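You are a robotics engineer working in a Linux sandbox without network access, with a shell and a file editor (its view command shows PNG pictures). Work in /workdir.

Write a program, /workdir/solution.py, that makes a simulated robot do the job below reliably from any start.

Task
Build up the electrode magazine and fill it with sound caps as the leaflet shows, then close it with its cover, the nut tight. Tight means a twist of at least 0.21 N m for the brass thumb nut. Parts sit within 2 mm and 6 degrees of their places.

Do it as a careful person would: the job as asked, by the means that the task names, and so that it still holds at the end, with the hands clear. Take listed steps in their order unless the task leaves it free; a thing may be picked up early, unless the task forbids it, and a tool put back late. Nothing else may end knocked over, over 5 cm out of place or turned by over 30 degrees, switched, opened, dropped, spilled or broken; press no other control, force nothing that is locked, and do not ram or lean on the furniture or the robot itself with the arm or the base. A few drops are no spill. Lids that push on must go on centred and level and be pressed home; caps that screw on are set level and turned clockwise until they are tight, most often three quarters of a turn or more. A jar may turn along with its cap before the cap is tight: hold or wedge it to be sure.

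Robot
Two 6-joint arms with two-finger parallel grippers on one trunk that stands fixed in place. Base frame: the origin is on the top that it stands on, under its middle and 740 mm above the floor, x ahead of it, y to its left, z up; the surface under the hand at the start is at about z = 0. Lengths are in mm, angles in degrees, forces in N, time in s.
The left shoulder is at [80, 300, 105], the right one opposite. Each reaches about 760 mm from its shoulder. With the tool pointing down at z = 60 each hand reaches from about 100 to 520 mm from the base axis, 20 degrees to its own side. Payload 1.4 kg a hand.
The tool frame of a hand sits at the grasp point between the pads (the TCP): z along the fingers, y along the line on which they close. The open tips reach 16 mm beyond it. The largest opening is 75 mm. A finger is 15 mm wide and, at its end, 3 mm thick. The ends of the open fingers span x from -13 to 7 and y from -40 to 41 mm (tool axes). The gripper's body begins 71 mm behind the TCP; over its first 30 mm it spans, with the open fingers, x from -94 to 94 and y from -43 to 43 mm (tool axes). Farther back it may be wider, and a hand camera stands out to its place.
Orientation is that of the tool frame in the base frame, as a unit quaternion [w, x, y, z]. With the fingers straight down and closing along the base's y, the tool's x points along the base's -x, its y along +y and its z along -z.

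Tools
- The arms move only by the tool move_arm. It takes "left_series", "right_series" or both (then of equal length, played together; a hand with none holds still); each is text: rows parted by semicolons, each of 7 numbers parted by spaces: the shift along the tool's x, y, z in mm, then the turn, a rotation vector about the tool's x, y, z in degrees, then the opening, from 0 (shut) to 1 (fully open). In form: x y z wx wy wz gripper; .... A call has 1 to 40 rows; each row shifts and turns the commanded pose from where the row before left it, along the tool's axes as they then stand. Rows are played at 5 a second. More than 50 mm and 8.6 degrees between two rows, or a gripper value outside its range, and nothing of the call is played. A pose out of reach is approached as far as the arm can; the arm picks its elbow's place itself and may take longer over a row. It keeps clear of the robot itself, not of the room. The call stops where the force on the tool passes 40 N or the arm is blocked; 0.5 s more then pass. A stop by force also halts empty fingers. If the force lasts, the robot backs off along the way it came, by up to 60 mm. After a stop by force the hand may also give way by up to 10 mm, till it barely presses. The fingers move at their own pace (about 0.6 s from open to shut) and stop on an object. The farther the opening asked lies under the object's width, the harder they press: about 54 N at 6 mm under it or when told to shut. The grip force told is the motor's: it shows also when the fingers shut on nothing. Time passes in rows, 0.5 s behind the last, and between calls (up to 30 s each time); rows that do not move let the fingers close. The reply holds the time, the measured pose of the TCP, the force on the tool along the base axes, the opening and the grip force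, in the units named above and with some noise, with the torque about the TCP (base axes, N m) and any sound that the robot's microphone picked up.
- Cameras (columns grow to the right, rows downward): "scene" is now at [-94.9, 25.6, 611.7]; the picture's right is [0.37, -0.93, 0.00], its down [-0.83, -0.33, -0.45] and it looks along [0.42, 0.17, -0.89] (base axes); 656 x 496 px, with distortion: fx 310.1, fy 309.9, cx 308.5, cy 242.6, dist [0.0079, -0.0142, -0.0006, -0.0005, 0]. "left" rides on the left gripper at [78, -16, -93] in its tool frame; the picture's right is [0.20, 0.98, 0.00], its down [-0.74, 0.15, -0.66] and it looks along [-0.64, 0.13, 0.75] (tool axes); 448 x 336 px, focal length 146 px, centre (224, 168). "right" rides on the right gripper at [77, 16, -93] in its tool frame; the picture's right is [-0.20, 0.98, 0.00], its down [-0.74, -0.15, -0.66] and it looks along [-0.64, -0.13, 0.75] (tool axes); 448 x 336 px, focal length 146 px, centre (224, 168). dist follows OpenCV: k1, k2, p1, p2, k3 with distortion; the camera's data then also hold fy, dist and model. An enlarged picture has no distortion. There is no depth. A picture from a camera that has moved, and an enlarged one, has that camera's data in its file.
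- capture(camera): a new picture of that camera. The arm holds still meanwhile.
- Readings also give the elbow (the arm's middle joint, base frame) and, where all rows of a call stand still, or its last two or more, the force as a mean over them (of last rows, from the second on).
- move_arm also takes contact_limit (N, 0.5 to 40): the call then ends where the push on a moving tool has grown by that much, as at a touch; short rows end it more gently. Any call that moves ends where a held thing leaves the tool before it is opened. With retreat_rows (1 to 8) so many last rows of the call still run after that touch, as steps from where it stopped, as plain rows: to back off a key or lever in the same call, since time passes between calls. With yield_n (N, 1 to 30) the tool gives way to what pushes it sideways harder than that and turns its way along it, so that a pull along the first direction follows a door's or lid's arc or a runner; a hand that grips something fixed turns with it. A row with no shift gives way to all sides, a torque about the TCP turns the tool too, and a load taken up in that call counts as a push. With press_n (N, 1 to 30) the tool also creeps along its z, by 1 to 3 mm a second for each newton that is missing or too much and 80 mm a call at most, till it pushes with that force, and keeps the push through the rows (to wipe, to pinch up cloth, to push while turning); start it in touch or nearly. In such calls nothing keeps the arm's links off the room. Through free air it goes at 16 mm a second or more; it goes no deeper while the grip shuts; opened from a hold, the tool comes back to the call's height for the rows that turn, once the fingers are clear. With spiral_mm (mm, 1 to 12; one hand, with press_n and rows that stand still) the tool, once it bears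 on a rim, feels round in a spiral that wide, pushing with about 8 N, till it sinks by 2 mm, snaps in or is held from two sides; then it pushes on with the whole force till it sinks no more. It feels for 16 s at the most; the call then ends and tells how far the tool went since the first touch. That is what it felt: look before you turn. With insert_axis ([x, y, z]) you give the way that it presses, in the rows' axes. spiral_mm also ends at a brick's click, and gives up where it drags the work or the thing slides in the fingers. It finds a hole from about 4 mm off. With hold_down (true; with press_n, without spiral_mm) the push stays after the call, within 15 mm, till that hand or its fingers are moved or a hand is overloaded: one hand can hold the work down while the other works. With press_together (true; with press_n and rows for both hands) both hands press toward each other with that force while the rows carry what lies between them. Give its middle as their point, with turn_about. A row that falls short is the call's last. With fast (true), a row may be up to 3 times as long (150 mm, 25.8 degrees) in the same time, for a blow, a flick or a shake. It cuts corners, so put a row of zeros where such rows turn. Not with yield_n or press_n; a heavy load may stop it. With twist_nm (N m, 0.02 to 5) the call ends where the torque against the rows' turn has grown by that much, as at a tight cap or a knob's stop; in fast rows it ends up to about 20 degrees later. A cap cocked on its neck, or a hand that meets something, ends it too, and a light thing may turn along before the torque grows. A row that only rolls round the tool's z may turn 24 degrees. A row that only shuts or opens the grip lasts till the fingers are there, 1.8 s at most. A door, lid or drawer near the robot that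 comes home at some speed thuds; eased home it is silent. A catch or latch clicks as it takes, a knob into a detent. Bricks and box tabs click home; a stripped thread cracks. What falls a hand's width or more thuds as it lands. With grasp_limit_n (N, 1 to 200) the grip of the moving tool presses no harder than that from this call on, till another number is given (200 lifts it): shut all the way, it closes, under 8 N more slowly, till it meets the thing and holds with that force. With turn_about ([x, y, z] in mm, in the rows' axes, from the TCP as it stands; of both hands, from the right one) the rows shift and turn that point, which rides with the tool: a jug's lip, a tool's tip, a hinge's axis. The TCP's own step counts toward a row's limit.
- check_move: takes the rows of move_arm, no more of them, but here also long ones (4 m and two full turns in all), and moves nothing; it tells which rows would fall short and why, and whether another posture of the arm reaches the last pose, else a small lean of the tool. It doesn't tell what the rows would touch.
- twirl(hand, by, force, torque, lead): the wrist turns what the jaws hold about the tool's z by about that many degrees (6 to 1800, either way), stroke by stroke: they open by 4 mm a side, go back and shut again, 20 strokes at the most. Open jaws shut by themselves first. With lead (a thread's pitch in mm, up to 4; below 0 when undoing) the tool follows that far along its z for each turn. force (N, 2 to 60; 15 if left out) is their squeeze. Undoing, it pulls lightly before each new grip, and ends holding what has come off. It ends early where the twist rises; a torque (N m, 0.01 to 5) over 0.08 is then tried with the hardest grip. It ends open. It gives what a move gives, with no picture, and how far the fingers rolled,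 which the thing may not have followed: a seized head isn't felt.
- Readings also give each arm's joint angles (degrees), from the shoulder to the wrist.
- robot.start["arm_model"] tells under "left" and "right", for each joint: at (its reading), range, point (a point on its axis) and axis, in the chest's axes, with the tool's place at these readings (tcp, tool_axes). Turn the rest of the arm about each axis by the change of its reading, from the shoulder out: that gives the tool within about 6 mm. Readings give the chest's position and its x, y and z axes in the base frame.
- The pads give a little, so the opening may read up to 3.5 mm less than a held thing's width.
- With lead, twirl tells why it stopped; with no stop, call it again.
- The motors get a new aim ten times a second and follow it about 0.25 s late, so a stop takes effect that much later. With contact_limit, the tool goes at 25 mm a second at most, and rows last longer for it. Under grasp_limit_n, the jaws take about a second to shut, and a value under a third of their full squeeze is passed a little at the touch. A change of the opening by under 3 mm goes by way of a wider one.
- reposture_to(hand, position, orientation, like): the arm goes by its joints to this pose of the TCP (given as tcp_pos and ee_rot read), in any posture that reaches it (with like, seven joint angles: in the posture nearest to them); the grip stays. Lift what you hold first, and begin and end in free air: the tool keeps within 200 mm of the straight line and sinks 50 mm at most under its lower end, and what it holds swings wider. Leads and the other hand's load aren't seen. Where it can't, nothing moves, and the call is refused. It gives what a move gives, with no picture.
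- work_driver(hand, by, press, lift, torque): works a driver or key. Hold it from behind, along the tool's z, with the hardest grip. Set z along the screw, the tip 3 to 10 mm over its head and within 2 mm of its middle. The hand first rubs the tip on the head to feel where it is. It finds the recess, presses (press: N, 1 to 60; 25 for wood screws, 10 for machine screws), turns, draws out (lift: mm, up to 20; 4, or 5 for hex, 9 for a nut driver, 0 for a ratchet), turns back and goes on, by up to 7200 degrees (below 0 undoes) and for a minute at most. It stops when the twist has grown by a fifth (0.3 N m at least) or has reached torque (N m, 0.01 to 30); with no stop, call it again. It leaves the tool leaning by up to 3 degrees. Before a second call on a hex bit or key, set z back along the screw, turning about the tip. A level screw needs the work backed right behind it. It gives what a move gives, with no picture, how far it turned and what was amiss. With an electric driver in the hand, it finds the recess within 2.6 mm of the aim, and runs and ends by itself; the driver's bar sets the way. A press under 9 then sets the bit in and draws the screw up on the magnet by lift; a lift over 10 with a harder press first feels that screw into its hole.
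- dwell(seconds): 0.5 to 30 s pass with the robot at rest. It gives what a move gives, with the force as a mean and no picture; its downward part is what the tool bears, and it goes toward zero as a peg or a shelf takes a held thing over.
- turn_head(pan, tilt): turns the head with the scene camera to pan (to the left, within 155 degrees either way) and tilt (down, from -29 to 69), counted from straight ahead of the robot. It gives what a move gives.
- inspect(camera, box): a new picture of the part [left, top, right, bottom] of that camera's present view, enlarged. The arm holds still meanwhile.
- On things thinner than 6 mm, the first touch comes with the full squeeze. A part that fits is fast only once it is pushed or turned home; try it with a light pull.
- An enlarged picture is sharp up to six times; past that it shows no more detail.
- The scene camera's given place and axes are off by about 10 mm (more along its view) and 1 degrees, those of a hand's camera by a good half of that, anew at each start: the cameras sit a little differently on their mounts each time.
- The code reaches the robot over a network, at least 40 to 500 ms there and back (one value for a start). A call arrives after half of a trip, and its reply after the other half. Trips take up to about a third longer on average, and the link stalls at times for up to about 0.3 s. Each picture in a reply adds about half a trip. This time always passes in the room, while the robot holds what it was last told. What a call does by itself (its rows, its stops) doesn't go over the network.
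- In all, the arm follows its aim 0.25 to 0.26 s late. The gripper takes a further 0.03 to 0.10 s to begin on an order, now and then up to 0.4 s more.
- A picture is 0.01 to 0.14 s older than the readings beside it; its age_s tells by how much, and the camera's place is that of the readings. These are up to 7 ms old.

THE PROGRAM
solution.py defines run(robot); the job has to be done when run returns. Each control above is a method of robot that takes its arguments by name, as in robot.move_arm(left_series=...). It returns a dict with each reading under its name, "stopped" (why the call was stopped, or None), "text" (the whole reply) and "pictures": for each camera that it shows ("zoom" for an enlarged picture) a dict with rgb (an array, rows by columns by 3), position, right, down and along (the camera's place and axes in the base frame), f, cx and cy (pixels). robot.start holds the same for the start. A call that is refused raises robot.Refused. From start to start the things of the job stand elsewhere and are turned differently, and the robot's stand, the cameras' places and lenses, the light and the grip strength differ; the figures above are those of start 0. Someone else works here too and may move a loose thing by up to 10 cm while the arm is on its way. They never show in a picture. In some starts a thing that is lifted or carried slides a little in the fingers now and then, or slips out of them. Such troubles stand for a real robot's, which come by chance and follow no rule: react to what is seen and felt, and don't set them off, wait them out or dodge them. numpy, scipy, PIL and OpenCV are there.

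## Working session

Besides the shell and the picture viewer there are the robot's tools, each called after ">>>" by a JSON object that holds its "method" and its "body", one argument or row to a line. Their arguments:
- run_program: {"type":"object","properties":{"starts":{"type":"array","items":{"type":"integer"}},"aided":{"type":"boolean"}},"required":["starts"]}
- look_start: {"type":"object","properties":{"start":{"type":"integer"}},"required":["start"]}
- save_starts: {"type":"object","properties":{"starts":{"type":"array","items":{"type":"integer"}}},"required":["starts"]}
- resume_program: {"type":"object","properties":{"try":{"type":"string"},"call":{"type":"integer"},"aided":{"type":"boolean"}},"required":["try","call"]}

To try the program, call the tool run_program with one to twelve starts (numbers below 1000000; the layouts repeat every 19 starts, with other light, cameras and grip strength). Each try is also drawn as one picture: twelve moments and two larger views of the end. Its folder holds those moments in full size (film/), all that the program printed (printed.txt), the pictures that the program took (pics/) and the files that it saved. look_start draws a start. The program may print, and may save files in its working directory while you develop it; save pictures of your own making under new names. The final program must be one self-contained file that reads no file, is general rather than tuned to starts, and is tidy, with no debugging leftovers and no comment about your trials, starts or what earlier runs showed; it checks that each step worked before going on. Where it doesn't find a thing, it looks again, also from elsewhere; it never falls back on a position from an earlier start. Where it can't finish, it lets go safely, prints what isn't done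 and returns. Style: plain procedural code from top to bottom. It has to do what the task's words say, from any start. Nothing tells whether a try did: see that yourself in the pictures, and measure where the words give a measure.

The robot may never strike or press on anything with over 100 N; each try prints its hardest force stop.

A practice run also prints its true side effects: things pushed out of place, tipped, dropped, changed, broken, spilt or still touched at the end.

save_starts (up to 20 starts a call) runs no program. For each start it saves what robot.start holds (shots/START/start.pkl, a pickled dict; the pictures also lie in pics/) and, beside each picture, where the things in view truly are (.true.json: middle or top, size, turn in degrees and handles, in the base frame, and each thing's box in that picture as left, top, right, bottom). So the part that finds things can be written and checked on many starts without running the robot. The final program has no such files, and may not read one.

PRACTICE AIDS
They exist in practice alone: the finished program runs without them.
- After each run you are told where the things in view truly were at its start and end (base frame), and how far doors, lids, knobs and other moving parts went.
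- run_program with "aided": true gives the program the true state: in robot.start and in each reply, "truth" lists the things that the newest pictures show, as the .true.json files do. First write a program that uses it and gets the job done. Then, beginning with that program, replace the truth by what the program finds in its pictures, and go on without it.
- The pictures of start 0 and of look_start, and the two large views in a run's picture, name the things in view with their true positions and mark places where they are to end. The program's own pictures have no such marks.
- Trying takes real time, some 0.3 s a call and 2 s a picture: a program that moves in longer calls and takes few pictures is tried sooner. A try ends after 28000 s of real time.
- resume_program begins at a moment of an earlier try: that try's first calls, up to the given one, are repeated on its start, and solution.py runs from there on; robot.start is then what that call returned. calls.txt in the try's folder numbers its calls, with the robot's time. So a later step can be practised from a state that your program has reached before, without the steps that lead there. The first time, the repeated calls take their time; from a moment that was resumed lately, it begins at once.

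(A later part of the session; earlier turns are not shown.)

```bash
cd /workdir && wc -l src/* && cat build.sh && cat dev/hard.py && cat dev/rec.py && cat lg.sh && ls runs | tail -30
```

```text
   146 src/p1_geometry.py
   136 src/p2_shapes.py
   149 src/p3_vision.py
   187 src/p4_filter.py
   182 src/p5_motion.py
   109 src/p6_room.py
   312 src/p7_survey.py
   226 src/p8_plan.py
   321 src/p9_handle.py
   118 src/pa_nut.py
   131 src/pz_run.py
  2017 total
#!/bin/bash
cd /workdir; cat src/p*.py "$@" > solution.py; python3 -m py_compile solution.py; date

DEV.easy, DEV.nutrun = None, False
_survey2 = survey
def survey(job):
    r = _survey2(job)
    if DEV.easy is None:
        DEV.easy = [middle(t) for t in job.loose if t.kind in ('copper', 'silver', 'red') and middle(t)[0] < 735]
        DEV.nutrun = job.fixed['housing'][1, 3] > 0
        DEV.skip |= {'red', 'silver'} | ({'copper'} if DEV.nutrun else {'cover', 'nut'})
    for t in job.loose:
        if t.kind in ('copper', 'silver', 'red') and any(length(middle(t) - m) < 12 for m in DEV.easy): t.kind = 'burnt'
    return r
def wanted(job, kind):
    if kind == 'copper' and kind not in DEV.skip and DEV.easy is not None: return 1 - [t.kind for t in job.seated].count(kind)
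    return 0 if kind in DEV.skip else _wanted(job, kind)
DEV.cap, DEV.wall = 700, 1100


import pickle, time, traceback, functools
np.set_printoptions(precision=1, suppress=True, linewidth=200)
DEV = SimpleNamespace(n=0, t=0, truth={}, job=None, out=None, depth=0, reply=None, fresh=[])
SHORT = {'black cap carrier': 'carrier', 'red end stop': 'red', 'domed copper cap': 'copper', 'pointed silver cap': 'silver',
         'clear magazine cover': 'cover', 'brass thumb nut': 'nut', 'burnt welding cap': 'burnt'}

def log(*a):
    DEV.out.write(f"{DEV.n:4d} {DEV.t:6.1f} " + "  " * DEV.depth + " ".join(f"{x:.2f}" if isinstance(x, (float, np.floating)) else str(x) for x in a) + "\n"); DEV.out.flush()

def pack(r):
    r = dict(r); r['pictures'] = {k: dict(p, rgb=cv2.imencode('.png', np.asarray(p['rgb']))[1]) for k, p in (r.get('pictures') or {}).items()}
    return r

def seen_reply(name, k, r):
    DEV.n += 1; DEV.t = r.get('time_s', DEV.t); DEV.reply = r
    if r.get('truth'): DEV.fresh = r['truth']
    if r.get('stopped'): log('STOPPED', name, r['stopped'], r.get('left_contact_force'), r.get('right_contact_force'))
    if name == 'twirl' or 'out of reach' in r.get('text', '') or 'fall short' in r.get('text', ''): log(name.upper(), [l for l in r['text'].split('\n') if not l.startswith(('left_', 'right_', 'chest', 'head', 'time'))], [r.get(h + n) for h in SIDE for n in ('_contact_force', '_torque') if not DEV.job.arms[h].parked])
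    if r.get('sound') or 'sound' in r.get('text', ''): log('SOUND', [l for l in r.get('text', '').split('\n') if 'sound' in l])

class Capped(BaseException): pass
DEV.cap, DEV.wall = 1700, 3000

class Recorder:
    def __init__(s, robot):
        s.robot, s.start, s.Refused, s.f = robot, robot.start, robot.Refused, open('rec.pkl', 'wb')
        pickle.dump(('start', {}, pack(robot.start)), s.f)
    def __getattr__(s, name):
        def call(**k):
            if DEV.n > DEV.cap or time.time() - DEV.t0 > DEV.wall: raise Capped()
            try: r = getattr(s.robot, name)(**k)
            except s.Refused as e:
                pickle.dump((name, k, str(e)), s.f); s.f.flush(); DEV.n += 1; log('REFUSED', name, e); raise
            pickle.dump((name, k, pack(r)), s.f); s.f.flush(); seen_reply(name, k, r)
            return r
        return call

def traced(name, before=None, after=None):
    f = globals()[name]
    @functools.wraps(f)
    def g(*a, **k):
        if before:
            log(name, *before(*a, **k)); DEV.depth += 1
        try: r = f(*a, **k)
        finally: DEV.depth -= bool(before)
        if after:
            x = after(r, *a, **k)
            if x is not None: log(name, '->', *x)
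        return r
    globals()[name] = g

def p3(pose): return pose[:3, 3]
def fitx(fit): return ('none',) if not fit else ('sup', fit.support, 'surp', fit.surprise, 'n', fit.count)
def true_near(kind, point):
    c = [t for t in DEV.fresh if SHORT.get(t['name']) == kind]
    if not c: return ''
    t = min(c, key=lambda t: length(np.array(t['centre']) - point))
    return f"true {t['centre']} tilt {t['tilt']}"
def heldx(job, hand):
    arm = job.arms[hand]
    if arm.part is None: return ()
    pose = tool_pose(job, hand) @ hold_of(job, hand)
    rel = np.linalg.inv(job.fixed['housing']) @ pose
    return ('rel', p3(rel), 'lean', lean(rel) / DEG, 'yaw', heading(rel[:3, 0]) / DEG, 'open', arm.opening, true_near(arm.part.kind, middle(SimpleNamespace(kind=arm.part.kind, pose=pose))))
def thingx(t): return (t.kind, middle(t), 'lean', round(float(lean(t.pose) / DEG), 1))
def keep(job): DEV.job = job; return None

traced('new_job', None, lambda r, *a: keep(r))
traced('survey', lambda job: (), lambda r, job: (r, 'housing', p3(job.fixed['housing']) if job.fixed else None, '; '.join(f"{t.kind} {middle(t).round().astype(int)} {'L' * int(is_lying(t.pose))} {t.support:.2f}" for t in job.loose)))
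traced('park', None, lambda r, job, hand: None if r else (hand, r))
traced('calibrate', lambda job, hand: (hand,), lambda r, job, hand: (r, 'zero', job.errors[SLOT[hand, 'zero']] / DEG, 'base', job.errors[SLOT[hand, 'base']] / POSE_UNITS, 'mount', job.errors[SLOT[hand, 'mount']] / POSE_UNITS))
traced('find_fingers', None, lambda r, *a: (r,))
traced('look_at_magazine', None, lambda r, job, hand, *a, **k: fitx(r) + ((step_between(r.prior, r.pose) / POSE_UNITS,) if r else ()) + heldx(job, hand))
traced('look_at_part', None, lambda r, job, hand, thing, *a: fitx(r) + ((step_between(r.prior, r.pose) / POSE_UNITS,) if r else ()) + thingx(thing) + (true_near(thing.kind, middle(thing)),))
traced('look_at_held', None, lambda r, job, hand, *a: fitx(r) + ((step_between(r.prior, r.pose) / POSE_UNITS,) if r else ()) + heldx(job, hand))
traced('plan_grasp', None, lambda r, job, thing, seat: thingx(thing) + ((r[0], 'tilt', (np.pi - lean(r[1])) / DEG, 'q', rough_joints(job, *r[:2]) / DEG) if r else ('none',)))
traced('plan_drag', None, lambda r, job, thing: r and (r[0], 'tilt', (np.pi - lean(r[1])) / DEG, 'q', rough_joints(job, *r[:2]) / DEG))
for _n in ('approach', 'grip', 'draw_nearer', 'look_from_elsewhere', 'turn_nut', 'set_down', 'put_in', 'let_go', 'seat_part'):
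    traced(_n, lambda job, hand, *a, **k: (hand,), lambda r, *a, **k: (r if isinstance(r, str) else bool(r),))
traced('move_tool', None, lambda r, job, hand, pose, rises, *a, **k: (r, np.array(rises), 'miss', p3(tool_pose(job, hand)) - p3(lifted(hand, pose, rises[-1])), 'F', DEV.reply.get(hand + '_contact_force')))
for _n in ('line_up', 'run_down', 'start_thread', 'tighten'):
    traced(_n, lambda job, hand, *a, **k: (hand,), lambda r, *a, **k: (r,))
for _n in ('aim', 'lower', 'twist_felt', 'regrip_nut'):
    traced(_n, None, lambda r, *a, **k: (r,))
traced('turn_hand', None, lambda r, job, hand, *a, **k: (r, job.arms[hand].twist, 'q6', job.arms[hand].q[5] / DEG))
traced('travel', None, lambda r, *a, **k: None if r else (r,))

traced('is_seen_seated', None, lambda r, job, hand, kind, seat: fitx(r) + ((step_between(r.prior, r.pose) / POSE_UNITS,) if r else ()) + (kind, true_near(kind, seat[:3, 3])))
traced('search_with_hands', lambda job, kind: (kind,), lambda r, job, kind: [thingx(t) + (round(t.support, 2),) for t in job.loose if t.kind == kind])
DEV.fails, DEV.skip = 0, set()
_fetch, _wanted = fetch, wanted
def wanted(job, kind): return 0 if kind in DEV.skip else _wanted(job, kind)
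def fetch(job, kind):
    n = len(job.seated); r = _fetch(job, kind)
    DEV.fails = 0 if len(job.seated) > n else DEV.fails + (not r)
    if DEV.fails >= 6:
        log('NOTE skip', kind); DEV.skip.add(kind); DEV.fails = 0
        if kind in ('carrier', 'cover'): raise Capped()
    return r

real_run = run
def run(robot):
    DEV.out = open('log.txt', 'w'); t0 = DEV.t0 = time.time()
    try: real_run(Recorder(robot))
    except Capped: log('NOTE capped')
    except Exception:
        log(traceback.format_exc()); print(traceback.format_exc()[-600:])
    log('END', time.time() - t0)
#!/bin/bash
# lg.sh RUN first last : compact log
awk -v a=$2 -v b=$3 '$1>=a && $1<=b' /workdir/runs/$1/log.txt | sed 's/sup \([0-9.]*\) surp \([0-9]*\)[.0-9]* n [0-9]* \[[^]]*\]/\1 s\2/; s/look_at_magazine/mag/; s/look_at_held/held/; s/look_at_part/part/; s/ \+/ /g; s/\.0\([],]\)/\1/g; s/ yaw [-0-9.]*//; s/ F \[[^]]*\]//' | cut -c1-${4:-170}
031_start15
031_start16
031_start17
031_start3
031_start4
031_start7
031_start8
031_start9
032_start19
032_start21
032_start23
032_start24
032_start25
032_start26
032_start28
032_start30
032_start32
032_start33
032_start37
032_start48
033_start10
033_start23
033_start24
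033_start42
033_start43
033_start48
033_start52
033_start62
033_start67
033_start86
```

```bash
cd /workdir && cat src/p1_geometry.py src/p2_shapes.py src/p3_vision.py
```

```text
"""Build up, fill and close the electrode magazine.

The arms' readings are some millimetres and degrees off, so every part and every seat is measured
with the hand cameras: outline models are fitted to the edges in enlarged pictures, and a Kalman
filter learns the errors of the arms and cameras from those fits. Lengths are in mm, angles in
radians, poses are 4 x 4 matrices, and a part's frame lies in its foot with z along its axis.
"""
from types import SimpleNamespace

import cv2
import numpy as np
from scipy import ndimage
from scipy.spatial.transform import Rotation

DEG = np.pi / 180
UP = np.array([0.0, 0.0, 1.0])

# ---------------------------------------------------------------------------------------------
# Poses and arm kinematics
# ---------------------------------------------------------------------------------------------

SIDE = {"left": 1.0, "right": -1.0}
OTHER = {"left": "right", "right": "left"}
SHOULDER = {hand: np.array([60.0, 300.0 * side, 105.0]) for hand, side in SIDE.items()}
LINKS = np.array([[0, 0, 0], [20, 0, 0], [0, 0, 264], [-60, 0, 245], [0, 0, 74], [0, 0, 35.3]])
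JOINT_AXES = (2, 1, 1, 1, 0, 2)
FLANGE_TO_TCP = np.array([44.0, 0.0, 131.0])
JOINT_RANGE = DEG * np.array([[-147, -87, 3, -87, -87, -117], [147, 117, 174, 87, 87, 117]])
LINK_MASSES = ((1, (0, 0, 132), 1.47), (2, (-50, 0, 120), 0.98), (3, (-20, 0, 60), 0.47),
               (4, (0, 0, 30), 0.4), (5, (0, 0, 50), 0.7))


def shift(x=0.0, y=0.0, z=0.0):
    pose = np.eye(4)
    pose[:3, 3] = x, y, z
    return pose


def turn(axis, angle):
    """Pose, or array of poses, turned about the x (0), y (1) or z (2) axis."""
    pose = np.zeros(np.shape(angle) + (4, 4))
    i, j = (axis + 1) % 3, (axis + 2) % 3
    pose[..., axis, axis] = pose[..., 3, 3] = 1
    pose[..., i, i] = pose[..., j, j] = np.cos(angle)
    pose[..., j, i] = np.sin(angle)
    pose[..., i, j] = -pose[..., j, i]
    return pose


def nudge(step):
    """Pose, or array of poses, from a shift followed by a rotation vector."""
    step = np.asarray(step, float)
    pose = np.zeros(step.shape[:-1] + (4, 4))
    pose[..., :3, :3] = Rotation.from_rotvec(step[..., 3:]).as_matrix()
    pose[..., :3, 3] = step[..., :3]
    pose[..., 3, 3] = 1
    return pose


def step_between(start, end):
    """The step for which start @ nudge(step) is end."""
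    pose = np.linalg.inv(start) @ end
    return np.concatenate([pose[..., :3, 3], Rotation.from_matrix(pose[..., :3, :3]).as_rotvec()], -1)


def place(pose, points):
    """Points given in the frame of a pose, or of each of many poses, seen from outside."""
    return np.asarray(points, float) @ np.swapaxes(pose[..., :3, :3], -1, -2) + pose[..., None, :3, 3]


def length(vectors):
    return np.linalg.norm(vectors, axis=-1)


def heading(vector):
    return np.arctan2(vector[..., 1], vector[..., 0])


def lean(pose):
    return np.arccos(np.clip(pose[..., 2, 2], -1, 1))


def link_frames(hand, q):
    """The frames of the six joints and of the tool, for one or many sets of joint angles."""
    pose, frames = shift(*SHOULDER[hand]), []
    for index, axis in enumerate(JOINT_AXES):
        pose = pose @ shift(*LINKS[index]) @ turn(axis, q[..., index])
        frames.append(pose)
    return frames + [pose @ shift(*FLANGE_TO_TCP)]


def forward(hand, q):
    return link_frames(hand, q)[-1]


def inverse(hand, pose):
    """Joint angles for one or many tool poses; NaN where the arm is too short."""
    wrist = pose[..., :3, 3] - pose[..., :3, :3] @ (FLANGE_TO_TCP + LINKS[5]) - SHOULDER[hand]
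    swing = heading(wrist)
    rest = turn(2, -swing) @ pose
    pitch = np.arctan2(rest[..., 0, 2], rest[..., 2, 2]) % (2 * np.pi)
    out = length(wrist[..., :2]) - LINKS[1, 0] - LINKS[4, 2] * np.sin(pitch)
    high = wrist[..., 2] - LINKS[4, 2] * np.cos(pitch)
    upper, fore = LINKS[2, 2], length(LINKS[3])
    cosine = (out ** 2 + high ** 2 - upper ** 2 - fore ** 2) / (2 * upper * fore)
    bend = np.arccos(np.where(np.abs(cosine) < 1, cosine, np.nan))
    shoulder = np.arctan2(out, high) - np.arctan2(fore * np.sin(bend), upper + fore * np.cos(bend))
    elbow = bend + np.arctan2(-LINKS[3, 0], LINKS[3, 2])
    return np.stack([swing, shoulder, elbow, pitch - shoulder - elbow,
                     -np.arcsin(np.clip(rest[..., 1, 2], -1, 1)),
                     np.arctan2(rest[..., 1, 0], rest[..., 1, 1])], -1)


def joint_room(q):
    """How far the joints are from their stops and from a straight elbow; below 0 is out of reach."""
    room = np.minimum(q - JOINT_RANGE[0], JOINT_RANGE[1] - q)
    room[..., 2] = np.minimum(room[..., 2], q[..., 2] - 22 * DEG)
    return np.nan_to_num(room.min(-1), nan=-1.0)


def gravity_torques(hand, q, masses=LINK_MASSES):
    frames = link_frames(hand, q)
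    torques = np.zeros(6)
    for link, centre, mass in masses:
        weight_at = place(frames[link], [centre])[0]
        for joint in range(link + 1):
            arm, axis = weight_at - frames[joint][:3, 3], frames[joint][:3, JOINT_AXES[joint]]
            torques[joint] += 9.81e-3 * mass * (arm[0] * axis[1] - arm[1] * axis[0])
    return torques


def tool_turn(yaw, tilt, roll=0.0):
    """Fingers down, swung out by tilt toward the heading yaw, then rolled about their own line."""
    return turn(2, yaw) @ turn(1, np.pi - np.asarray(tilt)) @ turn(2, roll)


def read_joints(reply, hand):
    """Joint angles of a reply, sharpened by the more finely told place of the tool."""
    q = DEG * np.array(reply[hand + "_joint angles"])[[0, 1, 3, 4, 5, 6]] - [0, 0, 0, 0, np.pi / 2, 0]
    q[[0, 4, 5]] *= -SIDE[hand]
    frames = link_frames(hand, q)
    tcp = frames[-1][:3, 3]
    levers = np.array([np.cross(frame[:3, axis], tcp - frame[:3, 3])
                       for frame, axis in zip(frames, JOINT_AXES)]).T
    miss = np.array(reply[hand + "_tcp_pos"]) - tcp
    return q + levers.T @ np.linalg.solve(levers @ levers.T + 80 ** 2 * np.eye(3), miss)


# ---------------------------------------------------------------------------------------------
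# The parts and their outlines. An outline is an array of rows: a point, the direction of the
# edge there, and +1 or -1 if the picture is brighter to its left or right (0 if either may be).
# ---------------------------------------------------------------------------------------------

DOME = [(1.4 + 6.6 * np.cos(angle), 15.4 + 6.6 * np.sin(angle)) for angle in DEG * np.arange(0, 90, 14)]
PROFILES = {
    "copper": [(7.4, 0), (8, 0.6)] + DOME,
    "silver": [(7.4, 0), (8, 0.6), (8, 16), (2.6, 23)],
    "red": [(7.4, 0), (8, 0.6), (8, 12), (9.5, 13), (9.5, 21), (8.5, 22)],
    "burnt": [(8, 0), (8, 14), (9, 15), (9, 19)],
    "nut": [(9.4, 0), (10, 0.6), (10, 6), (15.3, 6), (15.8, 6.5), (15.8, 17.5), (15.3, 18)],
}
RING_KINDS = ("red", "copper", "copper", "silver", "copper", "silver", "silver", "copper", "copper",
              "silver", "copper")
RING_ANGLES = np.arange(11) * 2 * np.pi / 11
RING_CENTRES = np.stack([58 * np.cos(RING_ANGLES), 58 * np.sin(RING_ANGLES), np.full(11, 8.0)], 1)
PLATE_CORNERS = np.array([[-88.0, -95, 0], [88, -95, 0], [88, 95, 0], [-88, 95, 0]])
LABEL = np.array([[78.15, -55.25, 8], [87.3, -55.25, 8], [87.3, 55.25, 8], [78.15, 55.25, 8]])
DISH_FLOOR, DISH_RIM, SPINDLE_TOP = 24.0, 30.5, 76.5
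SPINDLE = [(6, DISH_FLOOR), (6, 62), (4, 65), (4, 75.5), (3.2, SPINDLE_TOP)]
PIN = [(3.8, DISH_FLOOR), (3.8, 34), (2.85, 35.4)]


def circle(radius, centre, count, bright=0):
    """Level circle; bright is +1 if its inside is the brighter side."""
    angles = (np.arange(count) + 0.5) * 2 * np.pi / count
    out = np.stack([np.cos(angles), np.sin(angles), np.zeros(count)], 1)
    return np.column_stack([centre + radius * out, np.cross(UP, out), np.full(count, bright)])


def segment(start, end, count, bright=0):
    start, end = np.asarray(start, float), np.asarray(end, float)
    points = start + (np.arange(count)[:, None] + 0.5) / count * (end - start)
    return np.column_stack([points, np.tile([*(end - start) / length(end - start), bright], (count, 1))])


def turned_outline(profile, eye, centre=(0.0, 0.0, 0.0), spacing=1.2):
    """Silhouette of a turned body, given by (radius, height) pairs, as seen from eye."""
    eye = eye - centre
    corners = np.array([(0, profile[0][1]), *profile, (0, profile[-1][1])], float)
    slopes = np.diff(corners, axis=0)
    offsets = slopes[:, 1] * corners[:-1, 0] + slopes[:, 0] * (eye[2] - corners[:-1, 1])
    rows = []
    for index, (radius, height) in enumerate(corners[1:-1]):
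        rim = circle(radius, height * UP, max(12, int(2 * np.pi * radius / spacing)))
        facing = np.outer(rim[:, :2] @ eye[:2] / radius, slopes[index:index + 2, 1]) > offsets[index:index + 2]
        if slopes[index, 0] * slopes[index + 1, 1] > slopes[index, 1] * slopes[index + 1, 0]:
            rows.append(rim[facing[:, 0] != facing[:, 1]])
    for low, high, slope, offset in zip(corners, corners[1:], slopes, offsets):
        span = slope[1] * length(eye[:2])
        if abs(offset) < span and length(slope) > 1.6:
            for angle in heading(eye) + np.arccos(offset / span) * np.array([-1, 1]):
                ends = [(r * np.cos(angle), r * np.sin(angle), z) for r, z in (low, high)]
                rows.append(segment(*ends, max(1, int(length(slope) / spacing))))
    rows = np.vstack(rows)
    for radius, height in profile:
        rows = rows[~behind_disc(rows, eye, radius - 0.3, height)]
    rows[:, :3] += centre
    return rows


def behind_disc(rows, eye, radius, height, centre=(0.0, 0.0)):
    """Which points a level disc hides from eye."""
    share = (height - rows[:, 2]) / (eye[2] - rows[:, 2] + 1e-9)
    crossing = rows[:, :2] + share[:, None] * (eye[:2] - rows[:, :2])
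    return (share > 1e-6) & (share < 1) & (length(crossing - centre) < radius)


def behind_post(rows, eye, radius, bottom, top, centre=(0.0, 0.0)):
    return np.any([behind_disc(rows, eye, radius, height, centre) for height in np.linspace(bottom, top, 6)], 0)


def housing_outline(eye, empty=True):
    rows = [circle(7, np.array([u, v, 8.8]), 14, 1) for u in (-73.25, 73.25) for v in (-80.25, 80.25)]
    core = PLATE_CORNERS - 1.3 * np.sign(PLATE_CORNERS)
    for start, end in zip(core, np.roll(core, -1, 0)):
        side = (start + end) / 2
        lift = UP * (1.3 if (eye - side) @ side > 0 else 6.2)
        bulge = np.cross(eye - side - lift, end - start)
        lift = lift + 1.3 * bulge / length(bulge) * np.sign(bulge @ side)
        rows.append(segment(start + lift, end + lift, 26, -1)[1:-1])
    rows += [segment(LABEL[i], LABEL[(i + 1) % 4], count, 1) for i, count in enumerate((3, 12, 3, 12))]
    rows = np.vstack(rows)
    rim = circle(77, DISH_RIM * UP, 70, 1)
    rows = [rows[~behind_post(rows, eye, 77.5, 9, DISH_RIM)], rim[rim[:, :2] @ eye[:2] < 77 ** 2]]
    if empty:
        rows += [turned_outline(SPINDLE, eye, spacing=3), turned_outline(PIN, eye, np.array([32.1, 0, 0]), 2)]
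    return np.vstack(rows)


def carrier_outline(eye):
    rings = np.vstack([circle(radius, centre, 14, bright) for centre in RING_CENTRES
                       for radius, bright in ((12.8, 1), (9.7, -1))])
    return rings[~behind_post(rings, eye, 19, 9, 25)]


def cover_outline(eye):
    rim = np.vstack([circle(74, 0, 90), circle(74, 3 * UP, 90)])
    rim = rim[(rim[:, :2] @ eye[:2] > 74 ** 2) == (rim[:, 2] == 0)]
    return np.vstack([rim[~behind_post(rim, eye, 17, 3, 16)], circle(6.5, 16 * UP, 30, -1), circle(15.6, 16 * UP, 30)])


def outline_of(kind, eye):
    if kind not in PROFILES:
        return {"housing": housing_outline, "carrier": carrier_outline, "cover": cover_outline}[kind](eye)
    rows = [turned_outline(PROFILES[kind], eye)]
    if kind != "nut" and eye[2] < -0.2 * length(eye):
        radius = PROFILES[kind][0][0] + 0.3
        base = circle(radius, 0, 40)
        rows.append(base[base[:, :2] @ eye[:2] > 0.3 * radius * length(eye[:2])])
    if kind == "nut" and abs(eye[2] - 9) > 0.15 * length(eye):
        rows.append(circle(4.4, 18 * UP * (eye[2] > 9), 30, -1))
    if kind == "silver" and eye[2] > 0.6 * length(eye):
        rows.append(circle(2.6, 23 * UP, 28))
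    return np.vstack(rows)


def finger_points(points, opening, side):
    """Points of one finger, given with y counted from its pad, in the tool's frame."""
    return (np.array(points, float) + [0, opening / 2, 0]) * [1, side, 1]


def open_fingers_outline(opening):
    chain = [(-46.7, 2.2, -30), (-16.2, 0, 2.4), (-3.7, 0, 16), (7, 0, 16), (7, 2.9, 16), (6.8, 7.7, -11),
             (6.7, 22, -45)]
    return np.vstack([segment(*finger_points(chain[i:i + 2], opening, side), count)
                      for side in (-1, 1) for i, count in enumerate((6, 8, 5, 4, 14, 8))])


FINGER_HULLS = (
    [(7, 0, 16), (7, 3, 16), (-4, 0, 16), (-4, 3, 16), (7, 0, -11), (7, 8, -11), (-29, 0, -11), (-29, 8, -11)],
    [(7, 0, -11), (7, 8, -11), (-29, 0, -11), (-29, 8, -11), (7, 2, -60), (7, 28, -60), (-88, 2, -60), (-88, 28, -60)])
BODY_HULL = [(x, y, z) for x in (-94, 2) for y in (-58, 58) for z in (-62, -110)]


# ---------------------------------------------------------------------------------------------
# Fitting outlines to pictures. Poses here are those of a thing in the camera's frame.
# ---------------------------------------------------------------------------------------------

def make_view(picture, camera):
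    """A picture with its lens, its told pose and a field of its edges' directions."""
    axes = np.stack([picture["right"], picture["down"], picture["along"]], 1)
    told = shift(*picture["position"])
    told[:3, :3] = Rotation.from_matrix(axes).as_matrix()
    image = cv2.GaussianBlur(np.asarray(picture["rgb"], np.float32), (0, 0), 0.9)
    across, down = (cv2.Sobel(image, -1, *order, scale=1 / 8) for order in ((1, 0), (0, 1)))
    xx, yy, xy = (cv2.GaussianBlur((a * b).sum(2), (0, 0), 0.8)
                  for a, b in ((across, across), (down, down), (across, down)))
    grain = float(np.percentile(xx + yy, 35))
    field = np.dstack([xx - yy, 2 * xy]) / (cv2.dilate(xx + yy, np.ones((3, 3))) + 6 * grain + 4)[..., None]
    return SimpleNamespace(camera=camera, told=told, image=image, field=field, grain=np.sqrt(grain),
                           focal=picture["f"], centre=np.array([picture["cx"], picture["cy"]]),
                           clear=np.ones(image.shape[:2], np.uint8), blurred={})


def pixels(view, points):
    return view.centre + view.focal * points[..., :2] / np.maximum(points[..., 2:], 1.0)


def sample(image, spots):
    """Values of an image at pixel positions of any shape; 0 outside of it."""
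    flat = spots.reshape(-1, 2).astype(np.float32)
    padded = np.pad(flat, ((0, -len(flat) % 1000), (0, 0))).reshape(-1, 1000, 2)
    values = cv2.remap(image, padded, None, cv2.INTER_LINEAR).reshape((-1,) + image.shape[2:])
    return values[:len(flat)].reshape(spots.shape[:-1] + image.shape[2:])


def hide(view, points, margin=3):
    """Rule out the part of the picture that the hull of these points covers."""
    hull = cv2.convexHull(np.clip(pixels(view, points), -9000, 9000).astype(np.int32))
    cv2.fillConvexPoly(view.clear, hull, 0)
    cv2.polylines(view.clear, [hull], True, 0, 2 * margin)
    view.blurred = {}


def projected(view, rows, pose):
    """Pixel positions of outline rows and the unit normals that point to their left."""
    spots = pixels(view, place(pose, rows[:, :3]))
    ahead = pixels(view, place(pose, rows[:, :3] + 0.1 * rows[:, 3:6])) - spots
    return spots, ahead[..., ::-1] * [1, -1] / (length(ahead)[..., None] + 1e-9)


def visible_rows(view, outline, pose):
    rows = outline(np.linalg.inv(pose)[:3, 3])
    spots, _ = projected(view, rows, pose)
    inside = np.all((spots > 4) & (spots < np.array(view.clear.shape[::-1]) - 5), 1)
    return rows[inside & (sample(view.clear, spots) > 0)]


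def doubled(normals):
    """Unit vectors with their angles doubled, which makes opposite directions alike."""
    return np.stack([normals[..., 0] ** 2 - normals[..., 1] ** 2, 2 * normals[..., 0] * normals[..., 1]], -1)


def edge_support(view, field, rows, pose):
    """How well the picture's edges run along each row of an outline, up to 1, for one or many poses."""
    spots, normals = projected(view, rows, pose)
    return (sample(field, spots) * doubled(normals)).sum(-1)


def nearest_edges(view, spots, normals, bright, reach):
    """Offset along each normal to the best edge within reach, and that edge's steepness."""
    offsets = np.arange(-reach - 1, reach + 1.01, 0.5)
    line = spots[:, None] + offsets[:, None] * normals[:, None]
    along = normals[:, None, ::-1] * [1.5, -1.5]
    colours = sum(sample(view.image, line + side * along) for side in (-1, 0, 1)) / 3
    rise = colours[:, 2:] - colours[:, :-2]
    peak = colours.max(2)
    steep = np.where(bright[:, None] == 0, length(rise), bright[:, None] * (peak[:, 2:] - peak[:, :-2]))
    offsets = offsets[1:-1]
    crest = (steep[:, 1:-1] >= steep[:, :-2]) & (steep[:, 1:-1] > steep[:, 2:])
    worth = np.minimum(steep, 8 * view.grain + 0.3 * steep) / (1 + 2 * (offsets / reach) ** 2)
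    best = np.argmax(worth[:, 1:-1] * crest, 1) + 1
    before, top, after = (steep[np.arange(len(spots)), best + k] for k in (-1, 0, 1))
    fine = 0.25 * (before - after) / np.minimum(before - 2 * top + after, -1e-6)
    return offsets[best] + np.clip(fine, -0.5, 0.5), top * crest.any(1)


def refine(view, outline, pose, prior, spread, reach):
    """Pull an outline onto the nearby edges, held by a prior pose with the covariance spread."""
    stiffness = np.linalg.inv(spread)
    for reach in np.maximum(reach * np.array([1, 0.7, 0.45, 0.25, 0]), 2.0):
        rows = visible_rows(view, outline, pose)
        if len(rows) < 10:
            return None
        spots, normals = projected(view, rows, pose)
        offsets, steep = nearest_edges(view, spots, normals, rows[:, 6], reach)
        edges = spots + offsets[:, None] * normals
        trust = np.clip(steep / (3 * view.grain + 1) - 0.5, 0, 1) * min(1.0, 40 / len(rows))
        for _ in range(3):
            points = place(pose, rows[:, :3])
            misses = ((edges - pixels(view, points)) * normals).sum(1)
            scale = view.focal / points[:, 2]
            pull = scale[:, None] * np.column_stack([normals, -(normals * points[:, :2]).sum(1) / points[:, 2]])
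            pull = pull @ pose[:3, :3]
            slopes = np.hstack([pull, np.cross(rows[:, :3], pull)])
            noise = 0.3 ** 2 + (0.12 * scale) ** 2
            weights = trust / noise / (1 + misses ** 2 / (noise + (0.2 * reach) ** 2)) ** 2
            firmness = stiffness + slopes.T @ (weights[:, None] * slopes)
            pose = pose @ nudge(np.linalg.solve(firmness, slopes.T @ (weights * misses)
                                                - stiffness @ step_between(prior, pose)))
    step = step_between(prior, pose)
    support = edge_support(view, view.field, rows, pose) * (steep > 0) / (1 + (misses ** 2 / (noise + 0.9)) ** 2)
    return SimpleNamespace(pose=pose, prior=prior, spread=np.linalg.inv(firmness), count=len(rows),
                           support=support.mean(), surprise=step @ stiffness @ step)


def search(view, outline, priors, tries=3000, keep=3):
    """The best fits of an outline near any of the priors: each a pose, its covariance and a bonus."""
    random = np.random.default_rng(0)
    starts = []
    for prior, spread, bonus in priors:
        rows = visible_rows(view, outline, prior)
        if len(rows) < 10:
            continue
        rows = rows[np.linspace(0, len(rows) - 1, min(len(rows), 70)).astype(int)]
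        root = np.linalg.cholesky(spread)
        steps = np.vstack([np.zeros(6), random.normal(0, 1.3, (tries, 6))])
        scatter = pixels(view, place(prior @ nudge(steps[:50] @ root.T), rows[:, :3])).std(0).mean()
        for share in (1, 0.15):
            blur = int(np.clip(scatter * np.sqrt(share * 25 / tries), 1, 8))
            if blur not in view.blurred:
                view.blurred[blur] = cv2.GaussianBlur(view.field * view.clear[..., None], (0, 0), blur)
            poses = prior @ nudge(steps @ root.T)
            scores = edge_support(view, view.blurred[blur], rows, poses).mean(1) * np.exp(-0.008 * (steps ** 2).sum(1))
            best = np.argsort(-scores)
            if share == 1:
                steps = np.repeat(steps[best[:tries // 100]], 50, 0)
                steps[np.arange(len(steps)) % 50 > 0] += random.normal(0, 0.2, (len(steps) // 50 * 49, 6))
        taken = []
        for index in best[:200]:
            spots = pixels(view, place(poses[index], rows[:, :3]))
            if len(taken) < keep and all(length(spots - other).mean() > 4 * blur + 2 for other in taken):
                taken.append(spots)
                starts.append((scores[index] * blur ** 0.7 + bonus, bonus, poses[index], prior, spread, 3.0 * blur + 2))
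    fits = []
    for _, bonus, *start in sorted(starts, key=lambda start: -start[0])[:2 * keep]:
        fit = refine(view, outline, *start)
        if fit:
            fit.worth = fit.support + bonus - 0.004 * fit.surprise
            fits.append(fit)
    return sorted(fits, key=lambda fit: -fit.worth)
```

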